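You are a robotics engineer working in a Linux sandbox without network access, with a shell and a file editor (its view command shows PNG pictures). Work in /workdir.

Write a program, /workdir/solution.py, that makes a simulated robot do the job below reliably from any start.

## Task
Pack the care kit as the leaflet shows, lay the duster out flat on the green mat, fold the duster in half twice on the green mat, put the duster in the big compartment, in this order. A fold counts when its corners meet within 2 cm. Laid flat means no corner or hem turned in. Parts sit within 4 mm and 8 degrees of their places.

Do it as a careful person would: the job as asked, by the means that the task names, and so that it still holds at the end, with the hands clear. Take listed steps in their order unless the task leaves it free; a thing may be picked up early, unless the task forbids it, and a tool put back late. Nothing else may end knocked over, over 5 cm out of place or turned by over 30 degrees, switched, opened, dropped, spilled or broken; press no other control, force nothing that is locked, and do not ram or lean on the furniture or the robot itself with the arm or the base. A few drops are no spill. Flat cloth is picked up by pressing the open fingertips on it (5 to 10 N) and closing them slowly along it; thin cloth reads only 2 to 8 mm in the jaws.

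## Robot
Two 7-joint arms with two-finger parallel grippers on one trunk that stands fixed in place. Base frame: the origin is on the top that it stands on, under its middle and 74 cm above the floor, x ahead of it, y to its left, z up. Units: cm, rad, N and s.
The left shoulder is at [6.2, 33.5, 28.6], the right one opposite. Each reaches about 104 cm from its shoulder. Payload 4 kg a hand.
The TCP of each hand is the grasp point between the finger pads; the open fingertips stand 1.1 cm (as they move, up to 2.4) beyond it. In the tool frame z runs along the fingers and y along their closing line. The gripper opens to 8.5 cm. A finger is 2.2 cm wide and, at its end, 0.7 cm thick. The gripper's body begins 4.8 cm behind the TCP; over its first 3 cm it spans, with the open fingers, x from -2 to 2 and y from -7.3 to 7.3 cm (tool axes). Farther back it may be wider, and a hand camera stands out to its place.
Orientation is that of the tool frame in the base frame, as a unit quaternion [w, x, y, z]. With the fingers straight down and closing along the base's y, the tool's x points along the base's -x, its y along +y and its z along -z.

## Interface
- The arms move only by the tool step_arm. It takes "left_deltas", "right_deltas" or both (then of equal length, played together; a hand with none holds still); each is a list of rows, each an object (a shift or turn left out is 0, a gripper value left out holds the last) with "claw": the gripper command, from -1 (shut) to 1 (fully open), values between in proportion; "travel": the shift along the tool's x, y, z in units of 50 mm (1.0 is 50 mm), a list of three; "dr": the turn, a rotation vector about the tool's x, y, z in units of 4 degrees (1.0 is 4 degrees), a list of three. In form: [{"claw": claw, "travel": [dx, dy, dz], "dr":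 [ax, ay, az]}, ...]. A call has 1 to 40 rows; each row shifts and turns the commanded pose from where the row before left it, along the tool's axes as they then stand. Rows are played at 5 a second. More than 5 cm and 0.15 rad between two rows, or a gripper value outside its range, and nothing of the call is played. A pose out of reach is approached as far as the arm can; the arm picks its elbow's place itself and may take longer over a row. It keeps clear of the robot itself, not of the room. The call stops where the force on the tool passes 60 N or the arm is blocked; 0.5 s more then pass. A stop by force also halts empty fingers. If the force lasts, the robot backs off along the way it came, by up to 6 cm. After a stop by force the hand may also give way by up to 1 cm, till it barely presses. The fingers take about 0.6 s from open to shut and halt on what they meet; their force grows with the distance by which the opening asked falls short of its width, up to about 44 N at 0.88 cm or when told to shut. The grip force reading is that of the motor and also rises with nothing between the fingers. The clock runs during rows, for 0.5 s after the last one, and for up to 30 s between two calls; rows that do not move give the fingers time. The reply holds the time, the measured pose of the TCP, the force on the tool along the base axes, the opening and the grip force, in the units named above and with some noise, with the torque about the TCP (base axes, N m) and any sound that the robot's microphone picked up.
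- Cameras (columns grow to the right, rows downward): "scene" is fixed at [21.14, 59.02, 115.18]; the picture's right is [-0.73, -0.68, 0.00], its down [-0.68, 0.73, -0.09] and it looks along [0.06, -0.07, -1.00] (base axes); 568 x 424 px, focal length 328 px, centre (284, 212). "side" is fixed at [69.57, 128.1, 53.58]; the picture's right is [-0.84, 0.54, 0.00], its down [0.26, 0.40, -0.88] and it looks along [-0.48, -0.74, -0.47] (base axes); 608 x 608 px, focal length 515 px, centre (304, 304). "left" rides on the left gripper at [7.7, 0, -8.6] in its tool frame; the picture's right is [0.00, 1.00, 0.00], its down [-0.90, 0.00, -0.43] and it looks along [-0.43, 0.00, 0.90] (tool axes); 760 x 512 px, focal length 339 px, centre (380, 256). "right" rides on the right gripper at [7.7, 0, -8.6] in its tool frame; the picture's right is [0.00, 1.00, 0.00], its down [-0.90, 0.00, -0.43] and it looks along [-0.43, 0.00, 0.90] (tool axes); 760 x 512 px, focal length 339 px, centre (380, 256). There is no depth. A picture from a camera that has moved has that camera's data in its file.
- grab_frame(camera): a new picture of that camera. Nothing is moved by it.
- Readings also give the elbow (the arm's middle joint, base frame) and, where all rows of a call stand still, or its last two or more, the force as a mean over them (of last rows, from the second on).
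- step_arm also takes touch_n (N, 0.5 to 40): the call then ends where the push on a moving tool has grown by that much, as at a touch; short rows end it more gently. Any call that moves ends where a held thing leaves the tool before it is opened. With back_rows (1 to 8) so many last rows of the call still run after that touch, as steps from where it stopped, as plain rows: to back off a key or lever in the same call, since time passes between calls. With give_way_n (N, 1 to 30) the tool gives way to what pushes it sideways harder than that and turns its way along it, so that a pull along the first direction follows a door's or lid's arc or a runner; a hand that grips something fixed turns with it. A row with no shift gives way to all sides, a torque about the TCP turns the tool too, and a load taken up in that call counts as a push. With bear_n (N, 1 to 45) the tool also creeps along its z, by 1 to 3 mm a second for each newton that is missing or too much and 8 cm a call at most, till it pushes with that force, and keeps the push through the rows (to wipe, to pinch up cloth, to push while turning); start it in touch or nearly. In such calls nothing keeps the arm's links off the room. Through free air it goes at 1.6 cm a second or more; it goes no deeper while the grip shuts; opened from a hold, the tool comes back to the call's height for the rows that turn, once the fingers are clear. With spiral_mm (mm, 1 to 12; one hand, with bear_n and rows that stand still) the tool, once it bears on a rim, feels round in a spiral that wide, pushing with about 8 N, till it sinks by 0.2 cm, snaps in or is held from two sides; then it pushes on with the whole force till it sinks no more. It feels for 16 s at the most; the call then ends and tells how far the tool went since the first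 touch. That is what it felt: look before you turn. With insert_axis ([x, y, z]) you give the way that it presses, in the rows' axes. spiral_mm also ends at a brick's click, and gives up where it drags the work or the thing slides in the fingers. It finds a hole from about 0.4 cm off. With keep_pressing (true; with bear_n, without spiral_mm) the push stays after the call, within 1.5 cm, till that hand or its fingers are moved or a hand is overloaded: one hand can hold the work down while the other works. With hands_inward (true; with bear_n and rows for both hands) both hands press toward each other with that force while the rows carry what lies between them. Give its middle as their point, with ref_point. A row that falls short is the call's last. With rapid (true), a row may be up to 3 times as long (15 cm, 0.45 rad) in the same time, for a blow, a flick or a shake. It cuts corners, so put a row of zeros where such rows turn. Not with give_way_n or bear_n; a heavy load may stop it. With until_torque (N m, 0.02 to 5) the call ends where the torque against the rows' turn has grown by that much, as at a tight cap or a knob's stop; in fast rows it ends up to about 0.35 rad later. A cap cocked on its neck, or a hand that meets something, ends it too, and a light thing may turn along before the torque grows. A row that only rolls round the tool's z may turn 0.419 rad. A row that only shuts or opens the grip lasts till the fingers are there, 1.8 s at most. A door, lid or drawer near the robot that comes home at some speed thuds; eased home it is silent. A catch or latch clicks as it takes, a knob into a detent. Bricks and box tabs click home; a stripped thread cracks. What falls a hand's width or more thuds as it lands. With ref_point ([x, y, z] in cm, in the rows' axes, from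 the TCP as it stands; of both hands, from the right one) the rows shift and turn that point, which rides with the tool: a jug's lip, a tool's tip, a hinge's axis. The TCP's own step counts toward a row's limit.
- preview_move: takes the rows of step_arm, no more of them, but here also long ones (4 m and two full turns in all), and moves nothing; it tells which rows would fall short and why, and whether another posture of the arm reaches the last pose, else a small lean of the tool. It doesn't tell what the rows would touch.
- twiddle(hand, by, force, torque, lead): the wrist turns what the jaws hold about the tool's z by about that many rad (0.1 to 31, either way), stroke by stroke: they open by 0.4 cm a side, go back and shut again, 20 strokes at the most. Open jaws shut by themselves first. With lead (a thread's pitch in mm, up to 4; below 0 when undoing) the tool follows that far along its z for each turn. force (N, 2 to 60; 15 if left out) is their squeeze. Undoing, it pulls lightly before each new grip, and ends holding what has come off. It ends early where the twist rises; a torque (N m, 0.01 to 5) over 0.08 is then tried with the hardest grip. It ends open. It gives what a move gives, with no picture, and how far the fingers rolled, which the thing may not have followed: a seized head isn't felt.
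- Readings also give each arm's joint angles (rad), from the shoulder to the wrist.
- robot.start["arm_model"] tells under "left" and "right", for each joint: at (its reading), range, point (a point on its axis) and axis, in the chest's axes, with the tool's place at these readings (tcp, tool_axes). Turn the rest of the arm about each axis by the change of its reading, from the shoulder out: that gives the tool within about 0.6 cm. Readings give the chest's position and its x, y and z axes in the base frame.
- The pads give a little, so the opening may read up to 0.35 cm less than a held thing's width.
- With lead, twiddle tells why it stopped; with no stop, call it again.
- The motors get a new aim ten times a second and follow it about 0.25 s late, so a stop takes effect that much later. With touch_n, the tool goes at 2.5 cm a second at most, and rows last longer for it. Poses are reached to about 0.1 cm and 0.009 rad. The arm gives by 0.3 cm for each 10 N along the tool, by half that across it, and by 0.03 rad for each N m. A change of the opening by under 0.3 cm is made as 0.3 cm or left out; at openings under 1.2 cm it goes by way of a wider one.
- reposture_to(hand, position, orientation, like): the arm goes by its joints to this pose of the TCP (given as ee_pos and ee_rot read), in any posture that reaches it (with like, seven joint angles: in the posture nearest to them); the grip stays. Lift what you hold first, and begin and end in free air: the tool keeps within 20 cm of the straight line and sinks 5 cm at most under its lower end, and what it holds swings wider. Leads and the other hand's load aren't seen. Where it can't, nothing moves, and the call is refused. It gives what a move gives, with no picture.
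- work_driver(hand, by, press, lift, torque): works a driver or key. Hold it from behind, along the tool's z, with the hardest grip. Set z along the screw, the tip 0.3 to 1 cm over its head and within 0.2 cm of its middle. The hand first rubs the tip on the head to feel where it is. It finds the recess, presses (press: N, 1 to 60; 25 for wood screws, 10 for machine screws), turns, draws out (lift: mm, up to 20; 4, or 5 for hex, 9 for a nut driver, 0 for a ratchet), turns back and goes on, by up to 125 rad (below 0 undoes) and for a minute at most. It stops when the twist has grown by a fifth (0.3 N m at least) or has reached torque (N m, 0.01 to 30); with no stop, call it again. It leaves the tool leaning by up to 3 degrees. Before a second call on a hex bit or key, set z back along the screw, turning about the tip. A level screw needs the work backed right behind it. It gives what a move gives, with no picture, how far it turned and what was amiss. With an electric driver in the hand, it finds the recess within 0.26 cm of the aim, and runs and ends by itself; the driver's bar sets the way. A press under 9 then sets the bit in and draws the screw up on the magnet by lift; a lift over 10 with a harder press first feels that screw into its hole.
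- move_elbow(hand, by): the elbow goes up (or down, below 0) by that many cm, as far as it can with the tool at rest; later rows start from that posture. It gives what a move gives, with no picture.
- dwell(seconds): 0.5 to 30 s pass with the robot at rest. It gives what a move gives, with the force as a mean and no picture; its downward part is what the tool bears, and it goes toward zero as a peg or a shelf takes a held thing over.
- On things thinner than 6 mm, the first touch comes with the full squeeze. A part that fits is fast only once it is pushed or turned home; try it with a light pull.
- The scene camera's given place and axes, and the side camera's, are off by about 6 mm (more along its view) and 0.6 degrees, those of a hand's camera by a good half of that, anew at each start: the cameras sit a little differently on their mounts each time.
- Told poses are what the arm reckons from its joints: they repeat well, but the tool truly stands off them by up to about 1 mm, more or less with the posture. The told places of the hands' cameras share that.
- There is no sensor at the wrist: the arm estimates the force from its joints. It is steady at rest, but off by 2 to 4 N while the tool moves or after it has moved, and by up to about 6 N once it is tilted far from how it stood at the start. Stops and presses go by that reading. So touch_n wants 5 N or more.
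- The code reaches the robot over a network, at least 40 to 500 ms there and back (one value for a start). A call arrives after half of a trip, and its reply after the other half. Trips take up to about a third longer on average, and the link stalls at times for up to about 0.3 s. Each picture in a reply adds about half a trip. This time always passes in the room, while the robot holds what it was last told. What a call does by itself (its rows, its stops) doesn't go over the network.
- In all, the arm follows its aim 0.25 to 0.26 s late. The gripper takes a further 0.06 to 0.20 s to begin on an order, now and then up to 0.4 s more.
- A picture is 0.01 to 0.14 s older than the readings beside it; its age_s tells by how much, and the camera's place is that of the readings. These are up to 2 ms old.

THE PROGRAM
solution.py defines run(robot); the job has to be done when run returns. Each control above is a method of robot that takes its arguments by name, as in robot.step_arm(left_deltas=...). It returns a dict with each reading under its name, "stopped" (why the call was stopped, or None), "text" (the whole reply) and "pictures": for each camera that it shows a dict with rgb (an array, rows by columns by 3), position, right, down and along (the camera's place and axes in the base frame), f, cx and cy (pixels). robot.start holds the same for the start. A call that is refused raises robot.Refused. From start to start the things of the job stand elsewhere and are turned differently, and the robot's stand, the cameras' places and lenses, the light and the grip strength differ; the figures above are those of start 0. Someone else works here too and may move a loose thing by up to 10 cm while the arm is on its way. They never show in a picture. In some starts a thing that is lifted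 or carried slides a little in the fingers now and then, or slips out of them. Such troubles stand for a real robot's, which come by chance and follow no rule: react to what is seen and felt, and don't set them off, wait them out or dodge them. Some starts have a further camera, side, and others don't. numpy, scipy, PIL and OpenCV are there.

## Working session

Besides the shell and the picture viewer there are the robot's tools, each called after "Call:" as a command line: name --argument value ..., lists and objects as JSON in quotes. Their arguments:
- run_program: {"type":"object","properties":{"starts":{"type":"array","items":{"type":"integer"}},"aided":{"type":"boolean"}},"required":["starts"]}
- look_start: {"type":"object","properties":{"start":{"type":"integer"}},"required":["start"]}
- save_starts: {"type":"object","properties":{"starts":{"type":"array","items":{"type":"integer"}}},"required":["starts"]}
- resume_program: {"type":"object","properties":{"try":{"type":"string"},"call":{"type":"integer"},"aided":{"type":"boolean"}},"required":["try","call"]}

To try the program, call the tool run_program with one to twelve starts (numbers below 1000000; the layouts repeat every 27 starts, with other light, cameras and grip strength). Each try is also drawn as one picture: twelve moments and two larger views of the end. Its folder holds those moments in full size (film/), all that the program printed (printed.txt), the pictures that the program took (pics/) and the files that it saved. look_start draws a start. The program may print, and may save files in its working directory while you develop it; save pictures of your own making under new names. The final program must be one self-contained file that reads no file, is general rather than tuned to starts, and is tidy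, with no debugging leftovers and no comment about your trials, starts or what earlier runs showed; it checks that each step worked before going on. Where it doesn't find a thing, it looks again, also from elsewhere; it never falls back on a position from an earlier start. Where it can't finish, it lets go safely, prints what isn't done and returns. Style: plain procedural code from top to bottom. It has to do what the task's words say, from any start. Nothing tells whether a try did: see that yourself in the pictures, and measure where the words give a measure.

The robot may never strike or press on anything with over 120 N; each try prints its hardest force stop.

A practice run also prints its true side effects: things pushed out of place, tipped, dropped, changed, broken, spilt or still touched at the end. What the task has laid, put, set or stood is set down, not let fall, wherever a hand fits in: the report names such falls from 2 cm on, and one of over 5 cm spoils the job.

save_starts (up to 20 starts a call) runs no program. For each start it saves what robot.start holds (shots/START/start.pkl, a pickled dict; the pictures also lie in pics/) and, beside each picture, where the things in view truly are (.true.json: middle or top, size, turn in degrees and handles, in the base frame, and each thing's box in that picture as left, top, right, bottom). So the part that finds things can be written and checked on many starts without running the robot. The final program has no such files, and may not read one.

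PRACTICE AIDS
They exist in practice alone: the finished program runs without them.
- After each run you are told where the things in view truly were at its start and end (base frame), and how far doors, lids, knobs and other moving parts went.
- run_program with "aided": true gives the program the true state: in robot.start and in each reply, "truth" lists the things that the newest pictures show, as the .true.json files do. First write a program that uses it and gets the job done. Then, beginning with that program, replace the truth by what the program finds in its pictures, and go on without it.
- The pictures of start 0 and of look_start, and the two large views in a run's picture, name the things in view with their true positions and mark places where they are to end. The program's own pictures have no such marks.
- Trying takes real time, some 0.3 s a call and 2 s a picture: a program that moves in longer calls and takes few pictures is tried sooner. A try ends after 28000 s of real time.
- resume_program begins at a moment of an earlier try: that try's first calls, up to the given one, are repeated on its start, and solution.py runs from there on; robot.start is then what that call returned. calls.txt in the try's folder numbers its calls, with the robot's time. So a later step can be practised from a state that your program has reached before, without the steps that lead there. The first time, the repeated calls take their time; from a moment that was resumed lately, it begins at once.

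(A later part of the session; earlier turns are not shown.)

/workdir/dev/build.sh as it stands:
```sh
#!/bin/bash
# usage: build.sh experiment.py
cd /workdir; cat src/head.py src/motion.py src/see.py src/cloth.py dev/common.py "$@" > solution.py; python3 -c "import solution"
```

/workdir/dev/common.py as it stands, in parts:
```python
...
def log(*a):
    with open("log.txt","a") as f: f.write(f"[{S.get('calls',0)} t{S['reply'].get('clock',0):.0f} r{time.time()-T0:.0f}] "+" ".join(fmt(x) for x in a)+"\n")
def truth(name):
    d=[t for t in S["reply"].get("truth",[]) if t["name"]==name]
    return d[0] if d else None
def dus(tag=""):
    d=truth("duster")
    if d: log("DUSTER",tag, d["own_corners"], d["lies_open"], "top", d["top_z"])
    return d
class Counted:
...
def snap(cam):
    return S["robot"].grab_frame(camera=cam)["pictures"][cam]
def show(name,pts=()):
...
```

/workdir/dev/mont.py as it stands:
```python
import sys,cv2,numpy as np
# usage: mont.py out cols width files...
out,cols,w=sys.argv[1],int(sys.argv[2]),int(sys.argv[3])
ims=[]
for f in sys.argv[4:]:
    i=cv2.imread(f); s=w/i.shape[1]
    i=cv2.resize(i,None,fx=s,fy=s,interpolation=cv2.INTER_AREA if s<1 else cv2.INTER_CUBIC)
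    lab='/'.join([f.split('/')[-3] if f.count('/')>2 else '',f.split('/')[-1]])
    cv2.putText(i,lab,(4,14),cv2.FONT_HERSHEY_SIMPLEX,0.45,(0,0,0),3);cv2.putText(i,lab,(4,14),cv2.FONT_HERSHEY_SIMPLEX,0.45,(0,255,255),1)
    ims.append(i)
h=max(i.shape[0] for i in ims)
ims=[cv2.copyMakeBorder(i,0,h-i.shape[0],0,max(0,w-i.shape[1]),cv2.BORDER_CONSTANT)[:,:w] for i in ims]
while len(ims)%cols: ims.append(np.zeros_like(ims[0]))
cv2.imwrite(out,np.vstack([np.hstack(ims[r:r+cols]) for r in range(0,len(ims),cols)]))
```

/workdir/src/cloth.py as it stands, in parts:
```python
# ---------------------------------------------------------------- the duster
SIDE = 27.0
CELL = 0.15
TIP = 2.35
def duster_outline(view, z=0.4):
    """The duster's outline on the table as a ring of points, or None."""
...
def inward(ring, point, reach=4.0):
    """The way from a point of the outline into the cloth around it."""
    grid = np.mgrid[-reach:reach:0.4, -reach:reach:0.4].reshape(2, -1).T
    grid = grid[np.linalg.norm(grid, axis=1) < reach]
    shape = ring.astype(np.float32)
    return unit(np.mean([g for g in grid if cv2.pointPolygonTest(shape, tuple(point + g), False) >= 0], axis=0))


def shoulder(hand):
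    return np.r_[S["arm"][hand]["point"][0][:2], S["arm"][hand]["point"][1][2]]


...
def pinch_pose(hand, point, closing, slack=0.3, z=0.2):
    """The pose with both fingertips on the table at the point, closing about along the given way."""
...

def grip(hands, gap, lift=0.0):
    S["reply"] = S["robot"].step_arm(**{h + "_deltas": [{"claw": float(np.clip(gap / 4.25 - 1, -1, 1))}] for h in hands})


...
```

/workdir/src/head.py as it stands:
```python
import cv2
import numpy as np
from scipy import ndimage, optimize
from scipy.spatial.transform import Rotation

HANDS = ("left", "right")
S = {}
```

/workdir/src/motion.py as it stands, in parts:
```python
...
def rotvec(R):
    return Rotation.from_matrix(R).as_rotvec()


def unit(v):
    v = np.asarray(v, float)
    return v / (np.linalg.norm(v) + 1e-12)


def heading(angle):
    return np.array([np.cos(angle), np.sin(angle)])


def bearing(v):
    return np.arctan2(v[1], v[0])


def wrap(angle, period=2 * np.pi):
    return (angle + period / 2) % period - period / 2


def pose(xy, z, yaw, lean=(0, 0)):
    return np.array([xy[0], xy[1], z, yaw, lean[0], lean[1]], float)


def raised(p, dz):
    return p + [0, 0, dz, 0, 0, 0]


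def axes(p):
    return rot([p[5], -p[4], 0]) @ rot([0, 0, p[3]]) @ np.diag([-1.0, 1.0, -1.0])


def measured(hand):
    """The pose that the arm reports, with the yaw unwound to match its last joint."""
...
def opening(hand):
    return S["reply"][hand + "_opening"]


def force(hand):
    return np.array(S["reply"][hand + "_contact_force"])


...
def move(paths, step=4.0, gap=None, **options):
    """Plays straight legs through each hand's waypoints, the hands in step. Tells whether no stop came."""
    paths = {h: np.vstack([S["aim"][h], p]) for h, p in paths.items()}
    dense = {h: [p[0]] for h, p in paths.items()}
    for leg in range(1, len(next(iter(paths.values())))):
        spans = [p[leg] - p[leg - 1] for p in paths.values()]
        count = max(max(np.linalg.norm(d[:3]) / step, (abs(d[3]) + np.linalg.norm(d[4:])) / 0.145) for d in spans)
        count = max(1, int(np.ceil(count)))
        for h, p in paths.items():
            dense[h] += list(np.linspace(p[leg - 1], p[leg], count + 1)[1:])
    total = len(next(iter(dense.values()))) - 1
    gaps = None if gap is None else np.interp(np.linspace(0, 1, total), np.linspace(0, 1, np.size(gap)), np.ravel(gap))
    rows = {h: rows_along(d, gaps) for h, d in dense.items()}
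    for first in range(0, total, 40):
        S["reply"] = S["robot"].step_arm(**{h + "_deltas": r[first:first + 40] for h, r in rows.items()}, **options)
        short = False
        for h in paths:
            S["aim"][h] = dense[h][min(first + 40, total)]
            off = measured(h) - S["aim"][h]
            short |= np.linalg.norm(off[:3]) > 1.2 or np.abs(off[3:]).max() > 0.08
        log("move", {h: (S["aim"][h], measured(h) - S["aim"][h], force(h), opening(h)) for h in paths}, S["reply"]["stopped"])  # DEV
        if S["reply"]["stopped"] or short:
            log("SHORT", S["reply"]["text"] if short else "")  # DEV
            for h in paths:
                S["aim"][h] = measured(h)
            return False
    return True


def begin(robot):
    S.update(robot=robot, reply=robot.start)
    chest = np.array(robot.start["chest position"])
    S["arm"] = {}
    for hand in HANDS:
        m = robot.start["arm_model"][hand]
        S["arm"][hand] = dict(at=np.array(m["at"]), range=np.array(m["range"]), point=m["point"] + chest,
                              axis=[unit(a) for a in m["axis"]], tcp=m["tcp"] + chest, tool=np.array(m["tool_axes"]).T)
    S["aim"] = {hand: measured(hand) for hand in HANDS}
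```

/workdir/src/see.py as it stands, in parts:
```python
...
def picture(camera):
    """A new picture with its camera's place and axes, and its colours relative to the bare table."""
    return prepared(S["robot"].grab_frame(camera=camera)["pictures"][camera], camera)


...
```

```bash
cd /workdir; python3 - <<'EOF'
import re
s=open('src/cloth.py').read()
a=s.index('def shoulder(hand)'); b=s.index('def grip(hands')
s=s[:a]+s[b:]
a=s.index('def grip(hands'); 
s=s[:a]+'''def pinch_pose(hand, point, closing, slack=0.3, z=0.2, yaw_near=None):
    """The pose with both fingertips on the table at the point, closing about along the given way."""
    swing, half, lean = [a.ravel() for a in np.meshgrid(np.linspace(-1.2, 1.2, 25), np.arange(-3, 2), np.linspace(-0.7, 0.7, 29))]
    yaw = wrap(bearing(closing) - np.pi / 2, np.pi) + swing + half * np.pi
    way = heading(yaw).T
    back = TIP * np.sin(lean) - np.clip(lean * 5, -0.7, 0.7)
    poses = np.column_stack([point - way * back[:, None], z + TIP * np.cos(lean) + 1.1 * np.abs(np.sin(lean)), yaw, way * lean[:, None]])
    cost = (3 * strain(hand, poses) + 5 * np.abs(lean) + 0.3 * np.abs(swing) + 4 * np.maximum(0, np.abs(swing) - slack)
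            + 0.2 * np.abs(yaw - (S["aim"][hand][3] if yaw_near is None else yaw_near)))
    return poses[np.argmin(cost)]


def pinch(targets, gap):
    """Sets the open fingertips on the cloth, closes them and tells which hands hold some."""
    glide({h: [raised(p, 12)] for h, p in targets.items()}, gap=gap)
    move({h: [raised(p, 3), raised(p, 1.5), raised(p, 0.5), raised(p, -0.1)] for h, p in targets.items()})
    log("set", {h: force(h) for h in targets})  # DEV
    grip(targets, 0)
    log("pinched", {h: opening(h) for h in targets})  # DEV
    move({h: [raised(p, 2)] for h, p in targets.items()}, step=1.0)
    return [h for h in targets if opening(h) > 0.11]


def let_go(hands, back=(0, 0)):
    grip(hands, 3.0)
    glide({h: [raised(S["aim"][h], 7)] for h in hands}, step=2.5)


def look_at_duster():
    now = S["aim"]["left"]
    glide({"left": [pose(now[:2], max(18, now[2]), now[3]), pose((S["mat"][0] + 9, S["mat"][1] - 4), 37, -np.pi)]}, gap=8.5)
    return duster_outline(picture("left"))


def park(hand):
    now = S["aim"][hand]
    spot = pose((30, 66), 30, -2.2) if hand == "left" else pose((32, -8), 22, -1.57)
    glide({hand: [pose((max(now[0], 22), now[1]), max(now[2], 16), now[3]), spot]})


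def trail(hand):
    """Lets the duster hang from one hand and draws it down along the table, so that it lies stretched out."""
    lane, y = S["mat"][0] + 8, S["mat"][1]
    far, near = (y + 6, y - 29) if hand == "right" else (y - 30, y + 8)
    now = S["aim"][hand]
    yaw = now[3]
    way = np.sign(near - far)
    glide({hand: [pose(now[:2], 25, yaw), pose((lane, now[1]), 44, yaw), pose((lane, far), 44, yaw)]})
    glide({hand: [pose((lane, far + way * a), z, yaw) for a, z in ((3, 34), (14, 19), (abs(near - far) - 5, 4), (abs(near - far), 3.2))]}, step=3)
    return opening(hand) > 0.11


def spread(ends, yaws=None):
    """Lets the duster hang between both hands and draws it down over the mat, toward the robot."""
    mat = S["mat"]
    yaws = yaws or {h: S["aim"][h][3] for h in HANDS}
    back = np.mean([ends[h][0] for h in HANDS])
    glide({h: [pose(S["aim"][h][:2], 12, S["aim"][h][3]), pose((mat[0] + 14, ends[h][1]), 34, yaws[h]),
               pose((mat[0] + 23, ends[h][1]), 34, yaws[h])] for h in HANDS}, step=3)
    dus("hanging")  # DEV
    glide({h: [pose((ends[h][0] - back + x, ends[h][1]), z, yaws[h]) for x, z in
               ((mat[0] + 22, 27), (mat[0] + 12, 15), (back + 6, 5), (back, 3.0))] for h in HANDS}, step=2.5)
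    return all(opening(h) > 0.11 for h in HANDS)


def arch(ends, yaws, height=11, last=3.0):
    """Carries the pinched edge over in a low arch."""
    paths = {}
    for h, end in ends.items():
        start = S["aim"][h]
        paths[h] = [pose(start[:2] + (end - start[:2]) * (1 - np.cos(a)) / 2, last + height * np.sin(a), start[3] + (yaws[h] - start[3]) * a / np.pi,
                         start[4:] * (1 - a / np.pi)) for a in np.linspace(0, np.pi, 9)[1:]]
    return glide(paths, step=2.5)

'''
s=s.replace("SIDE = 27.0","SIDE = 30.0")
open('src/cloth.py','w').write(s)

s=open('src/motion.py').read()
a=s.index('def begin(robot)')
s=s[:a]+'''def grip(hands, gap):
    S["reply"] = S["robot"].step_arm(**{h + "_deltas": [{"claw": float(np.clip(gap / 4.25 - 1, -1, 1))}] for h in hands})


def shoulder(hand):
    return np.r_[S["arm"][hand]["point"][0][:2], S["arm"][hand]["point"][1][2]]


def placed(poses, spots):
    """Where the spots of the tool lie at each of the poses."""
    zero = np.zeros(len(poses))
    R = (Rotation.from_rotvec(np.c_[poses[:, 5], -poses[:, 4], zero]) * Rotation.from_rotvec(np.c_[zero, zero, poses[:, 3]])).as_matrix()
    return poses[:, None, :3] + np.einsum("nij,kj->nki", R, np.asarray(spots) * [-1, 1, -1])


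def strain(hand, poses):
    """For each pose, how many cm it is off from being easy: in reach, off the last joint's ends and off the left arm's column."""
    spots = placed(poses, [[0, 0, -31], [0, 0, 0], [0, 4, -6], [0, -4, -6], [0, 0, -16], [7.7, 0, -8.6]])
    wrist = spots[:, 0] - shoulder(hand)
    reach = np.linalg.norm(wrist, axis=1)
    turn = np.abs(poses[:, 3] - bearing(wrist.T) + np.pi)
    near = [16, 7.5, 8.5, 8.5, 12.5, 8.5] - np.linalg.norm(spots[..., :2] - shoulder("left")[:2], axis=2)
    near *= spots[..., 2] < 42
    return np.maximum(0, np.maximum(26.5 - reach, reach - 71.5)) + 30 * np.maximum(0, turn - 2.75) + np.maximum(0, near).sum(1)


def eased(hand, p):
    """The pose, leaned as little as is needed to make it easy."""
    for size in (1.3, 0.15):
        grid = np.mgrid[-1:1:21j, -1:1:21j].reshape(2, -1).T * size
        poses = np.tile(p if size > 1 else best, (len(grid), 1))
        poses[:, 4:] += grid
        best = poses[np.argmin(strain(hand, poses) + 2 * np.linalg.norm(poses[:, 4:] - p[4:], axis=1))]
    return p if strain(hand, p[None])[0] == 0 else best


def glide(paths, step=4.0, **options):
    """Like move, but the hands lean on the way wherever they have to."""
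    out = {h: [] for h in paths}
    full = {h: [S["aim"][h]] + list(p) for h, p in paths.items()}
    for leg in range(1, len(next(iter(full.values())))):
        parts = int(np.ceil(max(np.linalg.norm(p[leg][:3] - p[leg - 1][:3]) for p in full.values()) / 5 + 1e-6))
        marks = {h: np.array([out[h][-1] if out[h] else p[0]] + [eased(h, q) for q in np.linspace(p[leg - 1], p[leg], parts + 1)[1:]]) for h, p in full.items()}
        cost = np.r_[0, np.cumsum(np.max([row_count(np.diff(m, axis=0), step) for m in marks.values()], axis=0) + 1e-9)]
        at = np.linspace(0, cost[-1], int(np.ceil(cost[-1])) + 1)[1:]
        for h, m in marks.items():
            out[h] += list(np.column_stack([np.interp(at, cost, m[:, k]) for k in range(6)]))
    return move(out, step=4.9, **options)


def row_count(spans, step):
    return np.maximum(np.linalg.norm(spans[:, :3], axis=1) / step, np.linalg.norm(spans[:, 3:], axis=1) / 0.125)


'''+s[a:]
s=s.replace('''        spans = [p[leg] - p[leg - 1] for p in paths.values()]
        count = max(max(np.linalg.norm(d[:3]) / step, (abs(d[3]) + np.linalg.norm(d[4:])) / 0.145) for d in spans)
        count = max(1, int(np.ceil(count)))
''','''        count = max(1, int(np.ceil(row_count(np.array([p[leg] - p[leg - 1] for p in paths.values()]), step).max() - 1e-6)))
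        while max(np.linalg.norm(rotvec(axes(a).T @ axes(b))) for p in paths.values()
                  for a, b in itertools.pairwise(np.linspace(p[leg - 1], p[leg], count + 1))) > 0.148:
            count += 1
''')
s=s.replace('''log("SHORT", S["reply"]["text"] if short else "")''','''log("SHORT", {h: (S["aim"][h], measured(h), S["reply"][h + "_joint angles"]) for h in paths}, S["reply"]["stopped"], [t for t in S["reply"]["text"].split("\\n") if t.split(":")[0] not in S["robot"].start])''')
open('src/motion.py','w').write(s)
EOF
sed -i 's/^import cv2/import itertools\n\nimport cv2/' src/head.py
cat >> dev/common.py <<'EOF'
def layout(robot):
    xs=[(1.6,77.1),(-5.5,83.9),(-3.2,95.6),(2.7,84.4),(12.6,87.4),(5.5,88.9),(30.4,88.5),(3.8,83.5),(13.5,88.6),(-13.5,83.5),(39.5,96.8),(9.3,88.3),(-8.9,90.9),(27.9,90.8),(12.9,91.8),(14.9,93.3),(21.3,96.2),(-9.0,88.7),(22.6,87.5),(16.6,86.4),(26.5,93.3),(6.6,95.7),(2.7,75.5),(14.5,95.4),(10.0,87.7),(40.3,96.0),(21.8,96.0)]
    return int(np.argmin(np.linalg.norm(np.array(xs)-truth("cleaner bottle")["centre"][:2],axis=1)))
EOF
cat > dev/e6.py <<'EOF'
def unfold():
    park("right")
    ring=look_at_duster()
    mid=ring.mean(0)
    tip=ring[np.argmax(np.linalg.norm(ring-mid,axis=1)+0.4*(ring-mid)@unit([1,1]))]
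    u=inward(ring,tip)
    if not pinch({"left":pinch_pose("left",tip+2.5*u,[-u[1],u[0]],z=0)},6): return
    trail("left"); held=S["aim"]["left"][:2]; dus("trail1")
    let_go(["left"])
    ring=look_at_duster()
    tip=ring[np.argmax(np.linalg.norm(ring-held,axis=1))]
    u=inward(ring,tip)
    park("left")
    if not pinch({"right":pinch_pose("right",tip+2.2*u,[-u[1],u[0]],z=0)},6): return
    trail("right"); held=S["aim"]["right"][:2]; dus("trail2")
    ring=look_at_duster()
    d=np.linalg.norm(ring-held,axis=1)
    far=ring[np.argmax(d)]
    way=unit(far-held)
    side=np.abs((ring-held)@[-way[1],way[0]])
    tip=ring[np.argmax(side*(d>23))]
    u=inward(ring,tip); show("kite",[tip,far,held])
    span=np.linalg.norm(tip+2*u-held)
    if not pinch({"left":pinch_pose("left",tip+2.0*u,[-u[1],u[0]],slack=0.8)},5): return
    y=S["mat"][1]-3
    spread({"right":(15.5,y-span/2),"left":(15.5,y+span/2)}); dus("spread")
    let_go(HANDS); park("right")
    look_at_duster(); show("spread")
    return True
def far_corners():
    c=np.array(dus()["own_corners"])[:,:2]
    i=max(range(4),key=lambda i:c[i,0]+c[(i+1)%4,0])
    a,b=(i,(i+1)%4) if c[i,1]<c[(i+1)%4,1] else ((i+1)%4,i)
    return c,{"right":a,"left":b},{"right":(2*a-b)%4,"left":(2*b-a)%4}
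def take_far(variant):
    c,far,near=far_corners()
    e=unit(c[far["left"]]-c[far["right"]]); n=np.array([-e[1],e[0]])
    T={};ins={}
    for h,s in (("right",1),("left",-1)):
        a,b,cl,gap={0:(1.3,1.3,e*s-n,5),1:(1.0,1.6,n,3.5),2:(1.3,1.1,e,4),3:(1.1,1.1,e*s+n,4)}[variant]
        ins[h]=(a,b)
        T[h]=pinch_pose(h,c[far[h]]+a*n+b*s*e,cl,slack=0.1,yaw_near=-1.2 if h=="right" else -3.2)
    held=pinch(T,gap)
    c2=np.array(dus()["own_corners"])
    log("HELD",variant,held,{h:c2[far[h]]-measured(h)[:3] for h in HANDS},T)
    return held,c,far,near,np.linalg.norm(T["left"][:2]-T["right"][:2])
def run(robot):
    begin(Counted(robot))
    S["mat"]=np.array(truth("green mat")["top"][:2])
    variant=layout(robot)%4
    if not unfold(): return
    for k in range(2):
        held,c,far,near,span=take_far(variant)
        if len(held)==2:
            y=S["mat"][1]-16.3
            spread({"right":(14,y),"left":(13,y+span)}); dus("turned"); snap("side")
        let_go(HANDS); park("right")
        look_at_duster(); show("flat"); 
        if dus("FLAT")["lies_open"]>0.93: break
    else: return
    held,c,far,near,span=take_far(variant)
    if len(held)==2:
        e=unit(c[near["left"]]-c[near["right"]]); n=np.array([e[1],-e[0]]); m=(c[near["left"]]+c[near["right"]])/2+n*1.3
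        arch({"right":m-e*span/2,"left":m+e*span/2},{h:S["aim"][h][3] for h in HANDS}); dus("folded"); snap("side")
    let_go(HANDS); park("right")
    look_at_duster(); show("fold"); c=np.array(dus()["own_corners"])
    log("FOLD",variant,{h:c[far[h]]-c[near[h]] for h in HANDS})
EOF
dev/build.sh dev/e6.py
```

```text
(no output)
```

Call:
run_program --starts '[0,4,5,13,6,10,3,11]' --aided true

```text
start 0: the program ran to its end; ended at 127 s after 54 calls; force stops 1, the hardest at 60 N; side effects: none; picture: runs/009_start0/film.png
truly, at the start (base frame, cm): string wax stick middle [28.0, 85.3, 3.2], turned -8.0 degrees; cleaner bottle middle [1.6, 77.1, 4.3], turned 76.0 degrees; lemon oil bottle middle [5.7, 88.6, 3.8], turned -151.0 degrees; pick tin middle [-1.1, 87.2, 1.5], turned -167.0 degrees; steel slide middle [13.3, 87.4, 2.8], turned 107.0 degrees; fret eraser middle [22.0, 91.4, 1.4], turned -10.0 degrees; string winder middle [34.8, 89.4, 1.1], turned -178.0 degrees; duster middle [21.5, 14.2, 2.2], its own corners [[13.5, 9.9, 0.7], [17.9, 16.8, 0.1], [26.8, 22.1, 0.1], [19.4, 5.5, 0.1]], 19% lying open; green mat top [22.7, 43.0, 0.2], turned 90.0 degrees; big compartment top [30.2, 72.5, 0.6], turned 90.0 degrees; folded teal t-shirt middle [25.0, -12.5, 3.1], turned 91.0 degrees; folded teal t-shirt middle [24.7, -12.9, 1.0], turned 89.0 degrees; care case middle [23.7, 72.5, 1.3], turned 90.0 degrees
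truly, at the end (base frame, cm): string wax stick middle [28.0, 85.3, 3.2], turned -8.0 degrees; cleaner bottle middle [1.6, 77.1, 4.3], turned 76.0 degrees; lemon oil bottle middle [5.7, 88.6, 3.8], turned -151.0 degrees; pick tin middle [-1.1, 87.2, 1.5], turned -167.0 degrees; steel slide middle [13.3, 87.4, 2.8], turned 107.0 degrees; fret eraser middle [22.0, 91.4, 1.4], turned -10.0 degrees; string winder middle [34.8, 89.4, 1.1], turned -178.0 degrees; duster middle [40.8, 33.4, 1.2], its own corners [[41.2, 23.8, 0.7], [47.0, 36.5, -2.0], [47.7, 35.3, -9.0], [38.8, 43.6, 0.3]], 23% lying open; green mat top [22.7, 43.0, 0.2], turned 90.0 degrees; big compartment top [30.2, 72.5, 0.6], turned 90.0 degrees; folded teal t-shirt middle [25.0, -12.5, 3.1], turned 91.0 degrees; folded teal t-shirt middle [24.7, -12.9, 1.0], turned 89.0 degrees

start 4: the program ran to its end; ended at 162 s after 57 calls; force stops 0; side effects: none; picture: runs/009_start4/film.png
truly, at the start (base frame, cm): string wax stick middle [26.2, 94.6, 3.2], turned -139.0 degrees; cleaner bottle middle [12.6, 87.4, 4.3], turned -90.0 degrees; lemon oil bottle middle [35.0, 97.3, 3.8], turned 161.0 degrees; pick tin middle [20.3, 89.6, 1.5], turned 109.0 degrees; steel slide middle [8.6, 95.1, 2.8], turned -39.0 degrees; fret eraser middle [27.1, 85.8, 1.4], turned 90.0 degrees; string winder middle [38.0, 88.4, 1.1], turned -98.0 degrees; duster middle [33.4, 13.4, 2.0], its own corners [[25.3, 7.7, 1.4], [28.7, 14.6, 0.1], [32.6, 21.8, 0.1], [38.0, 4.3, 0.6]], 22% lying open; green mat top [22.7, 43.0, 0.2], turned 90.0 degrees; big compartment top [30.2, 72.5, 0.6], turned 90.0 degrees; folded teal t-shirt middle [25.0, -12.5, 3.1], turned 91.0 degrees; leaflet middle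 [-10.3, 69.3, 13.3], turned 89.0 degrees; folded teal t-shirt middle [24.7, -12.9, 1.0], turned 89.0 degrees; care case middle [23.7, 72.5, 1.3], turned 90.0 degrees
truly, at the end (base frame, cm): string wax stick middle [26.2, 94.6, 3.2], turned -139.0 degrees; cleaner bottle middle [12.6, 87.4, 4.3], turned -90.0 degrees; lemon oil bottle middle [35.0, 97.3, 3.8], turned 161.0 degrees; pick tin middle [20.3, 89.6, 1.5], turned 109.0 degrees; steel slide middle [8.6, 95.1, 2.8], turned -39.0 degrees; fret eraser middle [27.1, 85.8, 1.4], turned 90.0 degrees; string winder middle [38.0, 88.4, 1.1], turned -98.0 degrees; duster middle [34.6, 35.6, 0.7], its own corners [[18.0, 25.0, 0.9], [22.6, 46.0, 0.3], [46.0, 46.7, -4.5], [38.0, 25.9, 0.8]], 60% lying open; green mat top [22.7, 43.0, 0.2], turned 90.0 degrees; big compartment top [30.2, 72.5, 0.6], turned 90.0 degrees; folded teal t-shirt middle [25.0, -12.5, 3.1], turned 91.0 degrees; folded teal t-shirt middle [24.7, -12.9, 1.0], turned 89.0 degrees

start 5: the program ran to its end; ended at 137 s after 51 calls; force stops 1, the hardest at 73 N; side effects: none; picture: runs/009_start5/film.png
truly, at the start (base frame, cm): string wax stick middle [41.3, 96.2, 3.2], turned -179.0 degrees; cleaner bottle middle [5.5, 88.9, 4.3], turned -45.0 degrees; lemon oil bottle middle [8.4, 94.9, 3.8], turned -82.0 degrees; pick tin middle [22.9, 88.5, 1.5], turned -11.0 degrees; steel slide middle [17.0, 93.7, 2.8], turned -153.0 degrees; fret eraser middle [-4.8, 88.5, 1.4], turned 64.0 degrees; string winder middle [38.9, 88.1, 1.1], turned -20.0 degrees; duster middle [22.7, 15.2, 2.2], its own corners [[13.7, 12.6, 0.1], [18.6, 17.8, 0.1], [25.0, 24.4, 0.1], [23.3, 5.7, 0.6]], 23% lying open; green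 mat top [22.7, 43.0, 0.2], turned 90.0 degrees; big compartment top [30.2, 72.5, 0.6], turned 90.0 degrees; care case middle [23.7, 72.5, 1.3], turned 90.0 degrees; folded teal t-shirt middle [25.0, -12.5, 3.1], turned 91.0 degrees; leaflet middle [-9.5, 60.1, 13.3], turned 85.0 degrees; folded teal t-shirt middle [24.7, -12.9, 1.0], turned 89.0 degrees
truly, at the end (base frame, cm): string wax stick middle [41.3, 96.2, 3.2], turned -179.0 degrees; cleaner bottle middle [5.5, 88.9, 4.3], turned -45.0 degrees; lemon oil bottle middle [8.4, 94.9, 3.8], turned -82.0 degrees; pick tin middle [22.9, 88.5, 1.5], turned -11.0 degrees; steel slide middle [17.0, 93.7, 2.8], turned -153.0 degrees; fret eraser middle [-4.8, 88.5, 1.4], turned 64.0 degrees; string winder middle [38.9, 88.1, 1.1], turned -20.0 degrees; duster middle [30.5, 43.8, 1.2], its own corners [[32.9, 25.7, 0.6], [42.1, 37.2, 0.5], [30.3, 58.7, 2.4], [38.1, 47.1, 0.3]], 38% lying open; green mat top [22.7, 43.0, 0.2], turned 90.0 degrees; big compartment top [30.2, 72.5, 0.6], turned 90.0 degrees; care case middle [23.7, 72.5, 1.3], turned 90.0 degrees; folded teal t-shirt middle [25.0, -12.5, 3.1], turned 91.0 degrees

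start 13: the program ran to its end; ended at 113 s after 51 calls; force stops 0; side effects: none; picture: runs/009_start13/film.png
truly, at the start (base frame, cm): string wax stick middle [36.3, 86.7, 3.2], turned -93.0 degrees; cleaner bottle middle [27.9, 90.8, 4.3], turned -78.0 degrees; lemon oil bottle middle [14.9, 86.9, 3.8], turned 178.0 degrees; pick tin middle [-1.5, 91.1, 1.5], turned -157.0 degrees; steel slide middle [22.7, 86.6, 2.8], turned 38.0 degrees; fret eraser middle [19.0, 94.7, 1.4], turned 108.0 degrees; string winder middle [37.4, 93.5, 1.1], turned -93.0 degrees; duster middle [28.6, 13.6, 2.3], its own corners [[20.6, 8.5, 0.8], [24.8, 17.5, 0.1], [29.2, 23.0, 0.1], [29.6, 4.8, 0.1]], 19% lying open; green mat top [22.7, 43.0, 0.2], turned 90.0 degrees; big compartment top [30.2, 72.5, 0.6], turned 90.0 degrees; leaflet middle [-9.0, 61.6, 13.3], turned 85.0 degrees; care case middle [23.7, 72.5, 1.3], turned 90.0 degrees; folded teal t-shirt middle [25.0, -12.5, 3.1], turned 91.0 degrees; folded teal t-shirt middle [24.7, -12.9, 1.0], turned 89.0 degrees
truly, at the end (base frame, cm): string wax stick middle [36.3, 86.7, 3.2], turned -93.0 degrees; cleaner bottle middle [27.9, 90.8, 4.3], turned -78.0 degrees; lemon oil bottle middle [14.9, 86.9, 3.8], turned 178.0 degrees; pick tin middle [-1.5, 91.1, 1.5], turned -157.0 degrees; steel slide middle [22.7, 86.6, 2.8], turned 38.0 degrees; fret eraser middle [19.0, 94.7, 1.4], turned 108.0 degrees; string winder middle [37.4, 93.5, 1.1], turned -93.0 degrees; duster middle [20.4, 42.2, 1.2], its own corners [[14.4, 27.0, 2.3], [24.5, 53.2, 0.3], [30.0, 54.5, 0.6], [19.0, 27.9, 0.3]], 35% lying open; green mat top [22.7, 43.0, 0.2], turned 90.0 degrees; big compartment top [30.2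, 72.5, 0.6], turned 90.0 degrees; care case middle [23.7, 72.5, 1.3], turned 90.0 degrees; leaflet middle [-9.0, 61.6, 13.3], turned 85.0 degrees

start 6: the program ran to its end; ended at 137 s after 54 calls; force stops 0; side effects: none; picture: runs/009_start6/film.png
truly, at the start (base frame, cm): string wax stick middle [39.6, 85.6, 3.2], turned -10.0 degrees; cleaner bottle middle [30.4, 88.5, 4.3], turned 44.0 degrees; lemon oil bottle middle [5.2, 88.8, 3.8], turned -57.0 degrees; pick tin middle [22.1, 88.5, 1.5], turned 106.0 degrees; steel slide middle [12.6, 93.7, 2.8], turned -65.0 degrees; fret eraser middle [7.9, 96.2, 1.4], turned -170.0 degrees; string winder middle [38.5, 92.6, 1.1], turned -22.0 degrees; duster middle [24.7, 13.6, 2.3], its own corners [[16.1, 11.6, 0.1], [20.7, 16.2, 0.1], [29.2, 21.1, 0.1], [23.6, 4.2, 0.1]], 20% lying open; green mat top [22.7, 43.0, 0.2], turned 90.0 degrees; big compartment top [30.2, 72.5, 0.6], turned 90.0 degrees; leaflet middle [-12.8, 64.3, 13.3], turned 89.0 degrees; care case middle [23.7, 72.5, 1.3], turned 90.0 degrees; folded teal t-shirt middle [25.0, -12.5, 3.1], turned 91.0 degrees; folded teal t-shirt middle [24.7, -12.9, 1.0], turned 89.0 degrees
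truly, at the end (base frame, cm): string wax stick middle [39.6, 85.6, 3.2], turned -10.0 degrees; cleaner bottle middle [30.4, 88.5, 4.3], turned 44.0 degrees; lemon oil bottle middle [5.2, 88.8, 3.8], turned -57.0 degrees; pick tin middle [22.1, 88.5, 1.5], turned 106.0 degrees; steel slide middle [12.6, 93.7, 2.8], turned -65.0 degrees; fret eraser middle [7.9, 96.2, 1.4], turned -170.0 degrees; string winder middle [38.5, 92.6, 1.1], turned -22.0 degrees; duster middle [24.2, 37.7, 0.4], its own corners [[36.8, 21.3, 0.3], [8.5, 26.8, 2.6], [12.0, 53.7, 1.2], [40.5, 50.0, 0.5]], 97% lying open; green mat top [22.7, 43.0, 0.2], turned 90.0 degrees; big compartment top [31.1, 71.3, 0.6], turned 90.0 degrees; folded teal t-shirt middle [25.0, -12.5, 3.1], turned 91.0 degrees; folded teal t-shirt middle [24.7, -12.9, 1.0], turned 89.0 degrees

start 10: the program ran to its end; ended at 115 s after 51 calls; force stops 0; side effects: none; picture: runs/009_start10/film.png
truly, at the start (base frame, cm): string wax stick middle [12.9, 86.5, 3.2], turned -92.0 degrees; cleaner bottle middle [39.5, 96.8, 4.3], turned 110.0 degrees; lemon oil bottle middle [19.2, 94.9, 3.8], turned -176.0 degrees; pick tin middle [13.5, 93.7, 1.5], turned 80.0 degrees; steel slide middle [25.5, 90.2, 2.8], turned -110.0 degrees; fret eraser middle [19.2, 86.5, 1.4], turned -8.0 degrees; string winder middle [34.9, 88.8, 1.1], turned -12.0 degrees; duster middle [31.1, 11.2, 2.1], its own corners [[24.4, 4.8, 0.9], [27.1, 12.9, 0.1], [30.2, 21.0, 0.1], [34.7, 2.0, 0.1]], 20% lying open; green mat top [22.7, 43.0, 0.2], turned 90.0 degrees; big compartment top [30.2, 72.5, 0.6], turned 90.0 degrees; leaflet middle [-9.9, 74.4, 13.3], turned 96.0 degrees; folded teal t-shirt middle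 [25.0, -12.5, 3.1], turned 91.0 degrees; care case middle [23.7, 72.5, 1.3], turned 90.0 degrees; folded teal t-shirt middle [24.7, -12.9, 1.0], turned 89.0 degrees
truly, at the end (base frame, cm): string wax stick middle [12.9, 86.5, 3.2], turned -92.0 degrees; cleaner bottle middle [39.5, 96.8, 4.3], turned 110.0 degrees; lemon oil bottle middle [19.2, 94.9, 3.8], turned -176.0 degrees; pick tin middle [13.5, 93.7, 1.5], turned 80.0 degrees; steel slide middle [25.5, 90.2, 2.8], turned -110.0 degrees; fret eraser middle [19.2, 86.5, 1.4], turned -8.0 degrees; string winder middle [34.9, 88.8, 1.1], turned -12.0 degrees; duster middle [25.4, 43.0, 0.7], its own corners [[13.1, 27.2, 1.0], [16.6, 50.6, 0.3], [38.4, 58.5, 0.3], [38.8, 30.1, 0.3]], 78% lying open; green mat top [22.7, 43.0, 0.2], turned 90.0 degrees; big compartment top [30.2, 72.5, 0.6], turned 90.0 degrees; care case middle [23.7, 72.5, 1.3], turned 90.0 degrees

start 3: the program ran to its end; ended at 144 s after 57 calls; force stops 0; side effects: none; picture: runs/009_start3/film.png
truly, at the start (base frame, cm): string wax stick middle [16.0, 87.8, 3.2], turned 7.0 degrees; cleaner bottle middle [2.7, 84.4, 4.3], turned -70.0 degrees; lemon oil bottle middle [10.5, 96.0, 3.8], turned 105.0 degrees; pick tin middle [21.5, 87.2, 1.5], turned 87.0 degrees; steel slide middle [15.1, 92.9, 2.8], turned 88.0 degrees; fret eraser middle [28.2, 90.1, 1.4], turned -70.0 degrees; string winder middle [39.1, 91.7, 1.1], turned 58.0 degrees; duster middle [29.1, 12.0, 2.3], its own corners [[21.3, 8.4, 0.1], [23.7, 17.4, 0.1], [30.7, 21.2, 0.1], [30.7, 1.8, 0.1]], 20% lying open; green mat top [22.7, 43.0, 0.2], turned 90.0 degrees; big compartment top [30.2, 72.5, 0.6], turned 90.0 degrees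; leaflet middle [-12.1, 67.0, 13.3], turned 89.0 degrees; folded teal t-shirt middle [25.0, -12.5, 3.1], turned 91.0 degrees; care case middle [23.7, 72.5, 1.3], turned 90.0 degrees; folded teal t-shirt middle [24.7, -12.9, 1.0], turned 89.0 degrees
truly, at the end (base frame, cm): string wax stick middle [16.0, 87.8, 3.2], turned 7.0 degrees; cleaner bottle middle [2.7, 84.4, 4.3], turned -70.0 degrees; lemon oil bottle middle [10.5, 96.0, 3.8], turned 105.0 degrees; pick tin middle [21.5, 87.2, 1.5], turned 87.0 degrees; steel slide middle [15.1, 92.9, 2.8], turned 88.0 degrees; fret eraser middle [28.2, 90.1, 1.4], turned -70.0 degrees; string winder middle [39.1, 91.7, 1.1], turned 58.0 degrees; duster middle [35.8, 44.0, 0.0], its own corners [[29.8, 27.5, 2.5], [28.2, 54.9, 0.9], [40.0, 58.4, 1.1], [46.8, 34.7, -6.3]], 71% lying open; green mat top [22.7, 43.0, 0.2], turned 90.0 degrees; big compartment top [30.2, 72.5, 0.6], turned 90.0 degrees; folded teal t-shirt middle [25.0, -12.5, 3.1], turned 91.0 degrees; folded teal t-shirt middle [24.7, -12.9, 1.0], turned 89.0 degrees

start 11: the program ran to its end; ended at 154 s after 57 calls; force stops 0; side effects: none; picture: runs/009_start11/film.png
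truly, at the start (base frame, cm): string wax stick middle [38.0, 96.3, 3.2], turned 149.0 degrees; cleaner bottle middle [9.3, 88.3, 4.3], turned 33.0 degrees; lemon oil bottle middle [-2.1, 94.1, 3.8], turned 171.0 degrees; pick tin middle [20.3, 94.6, 1.5], turned 175.0 degrees; steel slide middle [23.3, 87.9, 2.8], turned 96.0 degrees; fret eraser middle [31.2, 89.2, 1.4], turned 142.0 degrees; string winder middle [40.0, 90.5, 1.1], turned 9.0 degrees; duster middle [28.5, 12.7, 2.2], its own corners [[20.2, 13.6, 0.9], [24.8, 14.5, 0.1], [32.2, 20.8, 0.1], [26.7, 3.7, 0.1]], 19% lying open; green mat top [22.7, 43.0, 0.2], turned 90.0 degrees; big compartment top [30.2, 72.5, 0.6], turned 90.0 degrees; leaflet middle [-10.0, 65.5, 13.3], turned 96.0 degrees; care case middle [23.7, 72.5, 1.3], turned 90.0 degrees; folded teal t-shirt middle [25.0, -12.5, 3.1], turned 91.0 degrees; folded teal t-shirt middle [24.7, -12.9, 1.0], turned 89.0 degrees
truly, at the end (base frame, cm): string wax stick middle [38.0, 96.3, 3.2], turned 149.0 degrees; cleaner bottle middle [9.3, 88.3, 4.3], turned 33.0 degrees; lemon oil bottle middle [-2.1, 94.1, 3.8], turned 171.0 degrees; pick tin middle [20.3, 94.6, 1.5], turned 175.0 degrees; steel slide middle [23.3, 87.9, 2.8], turned 96.0 degrees; fret eraser middle [31.2, 89.2, 1.4], turned 142.0 degrees; string winder middle [40.0, 90.5, 1.1], turned 9.0 degrees; duster middle [22.1, 39.1, 0.9], its own corners [[14.8, 26.4, 3.7], [13.0, 48.6, 0.3], [28.4, 56.0, 1.2], [37.9, 28.8, 0.3]], 67% lying open; green mat top [22.7, 43.0, 0.2], turned 90.0 degrees; big compartment top [30.2, 72.5, 0.6], turned 90.0 degrees; folded teal t-shirt middle [25.0, -12.5, 3.1], turned 91.0 degrees; folded teal t-shirt middle [24.7, -12.9, 1.0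], turned 89.0 degrees
```

```bash
cd /workdir; cat > dev/last.sh <<'EOF'
#!/bin/bash
cd /workdir; n=$(ls runs | tail -1 | cut -d_ -f1); ls -d runs/${1:-$n}_* | sort -t t -k3 -n
EOF
chmod +x dev/last.sh; for d in $(dev/last.sh); do echo $d; grep -E "FLAT|FOLD|HELD|SHORT" $d/log.txt | cut -c1-140; tail -1 $d/log.txt | cut -c1-20; done;  python3 dev/mont.py /tmp/a.png 5 380 $(for d in $(dev/last.sh); do ls $d/v*.png; done)
```

```text
runs/009_start0
[37 t94 r329] HELD 0 [left] {left: [0.97 1.68 -0.55], right: [1.07 1.24 -3.63]} {right: [26.48 33.86 2.55 -0.49 0.00 -0.00], left: [18.84 58
[42 t103 r344] DUSTER FLAT [[19.90 27.70 0.30] [29.00 34.50 0.30] [19.80 61.20 1.50] [22.90 53.10 0.80]] 0.40 top 4.40
[46 t111 r372] HELD 0 [right left] {left: [1.61 -0.69 -2.56], right: [1.07 -2.51 -1.37]} {right: [20.18 29.87 2.69 -1.61 0.01 0.15], left: [
[47 t113 r381] SHORT {left: [[45.70 35.08 34.00 -3.29 0.00 0.00] [27.21 35.23 9.52 -3.28 -0.09 -0.02] [-0.22 0.28 -0.11 2.44 0.04 0.52 0.21]
[48 t119 r419] SHORT {left: [[13.00 35.08 3.00 -3.29 -0.65 -0.15] [43.27 35.46 22.72 -3.28 -0.08 -0.04] [-0.18 0.30 -0.12 1.78 0.00 1.14 0.2
[54 t126 r439] DUSTER FLAT [[41.20 23.80 0.70] [47.00 36.50 -2.00] [47.70 35.30 -9.00] [38.80 43.60 0.30]] 0.23 top 7.20
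[54 t126 r439] DUSTE
runs/009_start3
[37 t102 r322] HELD 3 [right left] {left: [0.04 -0.03 -2.48], right: [0.11 -0.13 -0.99]} {right: [34.83 35.03 2.65 -2.03 0.04 0.09], left: [
[45 t121 r388] DUSTER FLAT [[35.00 20.60 0.70] [37.80 49.30 1.30] [13.80 52.50 0.70] [15.90 26.00 0.80]] 0.83 top 2.20
[49 t128 r412] HELD 3 [right left] {left: [-0.05 0.04 -1.44], right: [0.30 0.13 -2.28]} {right: [34.01 21.80 2.55 -2.45 -0.00 -0.00], left: 
[51 t136 r473] SHORT {left: [[13.00 53.34 3.00 -4.02 -0.02 -0.14] [26.95 53.28 10.57 -4.02 -0.00 -0.00] [-3.06 -0.66 -1.83 2.26 -0.85 0.90 2
[57 t144 r487] DUSTER FLAT [[29.80 27.50 2.50] [28.20 54.90 0.90] [40.00 58.40 1.10] [46.80 34.70 -6.30]] 0.71 top 2.50
[57 t144 r487] DUSTE
runs/009_start4
[37 t109 r346] HELD 0 [right left] {left: [-0.36 4.02 -2.86], right: [1.57 0.02 -2.43]} {right: [37.55 36.49 2.79 0.06 0.40 0.03], left: [28
[45 t132 r431] DUSTER FLAT [[37.30 29.00 0.40] [32.40 49.00 1.00] [14.50 52.90 1.40] [14.90 25.70 0.70]] 0.68 top 2.90
[49 t144 r461] HELD 0 [right left] {left: [0.60 0.94 -1.14], right: [1.36 -0.83 -1.50]} {right: [35.73 29.95 2.55 -0.55 0.00 -0.00], left: [
[51 t152 r483] SHORT {left: [[13.00 44.69 3.00 -2.12 -0.24 -0.35] [25.13 44.87 9.01 -2.11 -0.05 -0.02] [-2.86 -0.55 -1.91 2.44 -0.79 0.72 0.
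[57 t161 r499] DUSTER FLAT [[18.00 25.00 0.90] [22.60 46.00 0.30] [46.00 46.70 -4.50] [38.00 25.90 0.80]] 0.60 top 3.20
[57 t161 r499] DUSTE
runs/009_start5
[28 t91 r261] SHORT {left: [[15.50 54.78 3.00 -2.76 -0.03 -0.07] [30.16 54.69 11.66 -2.76 0.00 -0.00] [-3.06 -0.67 -1.87 2.15 -0.81 0.95 1.3
[34 t106 r281] SHORT {right: [[31.81 27.46 14.55 -2.29 0.00 0.00] [32.80 26.63 13.91 -2.35 -0.02 0.02] [1.26 0.97 0.35 0.86 -0.32 1.34 -0.19
[37 t112 r301] SHORT {right: [[31.81 27.46 4.55 -2.29 0.00 0.00] [32.75 26.60 4.38 -2.33 -0.01 0.01] [1.27 1.08 0.35 0.96 -0.35 1.16 -0.14]]
[37 t112 r301] HELD 1 [] {left: [2.48 -0.41 -4.03], right: [-0.35 -0.80 -3.78]} {right: [31.81 27.46 2.55 -2.29 -0.00 -0.00], left: [40.19 3
[40 t118 r309] SHORT {right: [[32.00 -8.00 22.00 -1.57 0.00 0.00] [32.67 -6.09 23.70 -1.48 0.04 -0.02] [1.06 0.24 0.30 1.83 -0.03 1.07 0.90]
[41 t121 r313] SHORT {left: [[31.70 39.00 37.00 -3.14 0.00 0.00] [33.03 36.30 37.26 -3.12 -0.01 0.05] [-1.01 -0.11 -0.82 1.72 -0.03 1.51 0.1
[42 t121 r315] DUSTER FLAT [[32.40 25.80 0.60] [42.10 37.20 0.50] [30.40 58.70 2.30] [38.10 47.10 0.30]] 0.39 top 5.60
[43 t124 r319] SHORT {right: [[32.68 27.67 14.55 -2.28 0.00 0.00] [33.63 26.80 13.82 -2.33 -0.02 0.01] [1.26 1.00 0.38 0.82 -0.35 1.37 -0.15
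[46 t130 r335] SHORT {right: [[32.68 27.67 4.55 -2.28 0.00 0.00] [33.53 26.83 4.21 -2.32 -0.02 0.01] [1.25 1.09 0.34 0.93 -0.35 1.17 -0.13]]
[46 t130 r335] HELD 1 [] {left: [2.34 -0.06 -4.05], right: [-0.63 -1.13 -3.61]} {right: [32.68 27.67 2.55 -2.28 -0.00 -0.00], left: [40.30 3
[49 t134 r342] SHORT {right: [[32.00 -8.00 22.00 -1.57 0.00 0.00] [33.36 26.61 11.38 -2.35 -0.05 -0.01] [1.25 1.04 0.38 0.81 -0.36 1.37 -0.1
[50 t136 r345] SHORT {left: [[31.70 39.00 37.00 -3.14 0.00 0.00] [38.09 38.13 20.59 -2.45 0.01 0.07] [-0.78 0.25 -0.82 2.03 0.30 0.96 -0.89]
[51 t136 r346] DUSTER FLAT [[32.90 25.70 0.60] [42.10 37.20 0.50] [30.30 58.70 2.40] [38.10 47.10 0.30]] 0.38 top 5.60
[51 t136 r346] DUSTE
runs/009_start6
[37 t99 r303] HELD 2 [right left] {left: [1.20 -0.09 -1.09], right: [0.99 0.54 -2.49]} {right: [33.94 38.03 2.75 -2.66 0.22 0.12], left: [21
[45 t120 r377] DUSTER FLAT [[35.80 19.50 0.40] [7.80 26.90 2.60] [12.10 53.00 1.50] [40.40 48.80 0.40]] 0.97 top 2.60
[49 t129 r396] HELD 2 [left] {left: [1.14 -0.15 -2.40], right: [2.12 0.51 -4.15]} {right: [34.69 20.79 2.55 -0.16 0.00 -0.00], left: [38.95 
[54 t137 r409] FOLD 2 {left: [28.50 -3.70 -0.70], right: [28.30 -5.50 -2.30]}
[54 t137 r409] FOLD 
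runs/009_start10
[37 t97 r283] HELD 2 [left] {left: [1.39 0.05 -2.49], right: [1.95 0.57 -4.26]} {right: [36.90 29.60 2.55 -0.00 0.00 -0.00], left: [37.00 56
[40 t100 r289] SHORT {right: [[32.00 -8.00 22.00 -1.57 0.00 0.00] [36.85 29.49 11.49 -0.00 0.00 -0.00] [1.10 1.15 -0.04 0.52 0.04 1.47 2.02]
[41 t103 r292] SHORT {left: [[31.70 39.00 37.00 -3.14 0.00 0.00] [32.08 40.46 35.22 -3.14 0.00 0.00] [-2.21 -0.67 -0.99 1.78 -0.56 1.74 1.24
[42 t103 r294] DUSTER FLAT [[13.10 27.20 1.00] [16.60 50.60 0.30] [38.40 58.50 0.30] [38.80 30.10 0.30]] 0.78 top 3.10
[44 t107 r298] SHORT {right: [[37.62 31.18 2.50 0.01 0.05 0.00] [37.59 31.22 5.64 0.01 0.05 0.01] [1.12 1.24 -0.03 0.51 0.07 1.37 2.01]], le
[46 t109 r301] HELD 2 [] {left: [1.36 1.24 -4.82], right: [1.23 -1.07 -4.18]} {right: [37.62 31.18 2.60 0.01 0.05 0.00], left: [37.12 57.38 
[49 t113 r305] SHORT {right: [[32.00 -8.00 22.00 -1.57 0.00 0.00] [37.63 31.20 11.56 0.01 0.06 0.02] [1.13 1.18 -0.03 0.46 0.07 1.46 2.01]]}
[50 t115 r308] SHORT {left: [[31.70 39.00 37.00 -3.14 0.00 0.00] [33.44 44.79 31.70 -3.13 0.01 0.01] [-2.38 -0.65 -1.15 1.82 -0.59 1.61 1.29
[51 t115 r309] DUSTER FLAT [[13.10 27.20 1.00] [16.60 50.60 0.30] [38.40 58.50 0.30] [38.80 30.10 0.30]] 0.78 top 3.10
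[51 t115 r309] DUSTE
runs/009_start11
[37 t101 r357] HELD 3 [right left] {left: [-0.18 0.28 -2.25], right: [0.01 -1.01 -3.27]} {right: [21.19 32.19 2.60 -2.52 -0.04 -0.03], left:
[45 t121 r435] DUSTER FLAT [[33.40 30.40 0.30] [14.30 45.60 0.30] [16.70 49.60 0.30] [14.20 26.80 1.60]] 0.41 top 3.80
[49 t132 r461] HELD 3 [right left] {left: [-2.12 0.00 -2.55], right: [-0.07 0.13 -1.89]} {right: [31.85 30.22 2.55 -1.46 0.00 -0.00], left: 
[54 t147 r516] SHORT {left: [[13.00 48.61 10.00 -3.03 -0.12 -0.27] [13.07 48.58 7.57 -3.03 -0.12 -0.27] [-1.85 0.64 -0.97 2.40 0.66 0.78 0.2
[57 t154 r526] DUSTER FLAT [[14.80 26.40 3.70] [13.00 48.60 0.30] [28.40 56.00 1.20] [37.90 28.80 0.30]] 0.67 top 3.90
[57 t154 r526] DUSTE
runs/009_start13
[35 t90 r291] SHORT {right: [[29.63 50.47 2.61 -1.24 -0.22 0.66] [30.77 49.95 2.76 -1.23 -0.24 0.71] [1.08 1.37 -0.09 0.58 -0.66 0.75 1.22]]
[37 t94 r320] SHORT {right: [[29.63 50.47 4.71 -1.24 -0.22 0.66] [30.78 50.51 3.76 -1.29 -0.22 0.69] [0.99 1.44 -0.64 0.49 0.10 0.76 0.86]],
[37 t94 r320] HELD 1 [left] {left: [-1.66 1.05 -3.47], right: [-1.48 2.69 -2.06]} {right: [29.63 50.47 2.71 -1.24 -0.22 0.66], left: [26.34 
[40 t98 r333] SHORT {right: [[32.00 -8.00 22.00 -1.57 0.00 0.00] [31.50 50.89 10.65 -1.27 -0.21 0.68] [1.02 1.36 -0.62 0.40 0.11 0.90 0.83]]
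[41 t99 r335] SHORT {left: [[31.70 39.00 37.00 -3.14 0.00 0.00] [26.95 52.62 19.07 -3.20 -0.04 0.00] [-2.85 -0.85 -1.31 2.11 -0.78 1.38 1.89
[42 t99 r337] DUSTER FLAT [[14.40 27.00 2.30] [24.50 53.20 0.30] [30.00 54.50 0.60] [19.00 27.90 0.30]] 0.35 top 4.00
[43 t101 r340] SHORT {right: [[25.68 53.93 14.76 -1.81 0.13 0.64] [33.80 51.55 16.76 -1.47 -0.08 0.73] [1.03 1.26 -0.53 0.45 0.12 0.85 0.58]
[44 t106 r346] SHORT {right: [[25.68 53.93 2.66 -1.81 0.14 0.58] [31.37 51.80 9.28 -1.66 0.02 0.64] [1.02 1.53 -1.66 0.50 1.62 1.01 -0.03]],
[46 t108 r349] SHORT {right: [[25.68 53.93 4.76 -1.81 0.14 0.58] [30.86 52.20 8.57 -1.71 0.05 0.63] [1.04 1.53 -1.63 0.50 1.64 1.00 -0.12]],
[46 t108 r349] HELD 1 [] {left: [2.94 -1.05 -9.69], right: [-6.36 1.00 -8.27]} {right: [25.68 53.93 2.76 -1.81 0.14 0.58], left: [28.21 55.1
[49 t111 r354] SHORT {right: [[32.00 -8.00 22.00 -1.57 0.00 0.00] [30.89 52.11 15.18 -1.72 0.07 0.64] [1.06 1.44 -1.64 0.47 1.62 1.07 -0.12]
[50 t112 r355] SHORT {left: [[31.70 39.00 37.00 -3.14 0.00 0.00] [27.75 55.27 21.49 -3.00 -0.01 0.05] [-2.83 -0.68 -1.39 2.05 -0.69 1.26 1.5
[51 t112 r357] DUSTER FLAT [[14.40 27.00 2.30] [24.50 53.20 0.30] [30.00 54.50 0.60] [19.00 27.90 0.30]] 0.35 top 4.00
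[51 t112 r357] DUSTE
```

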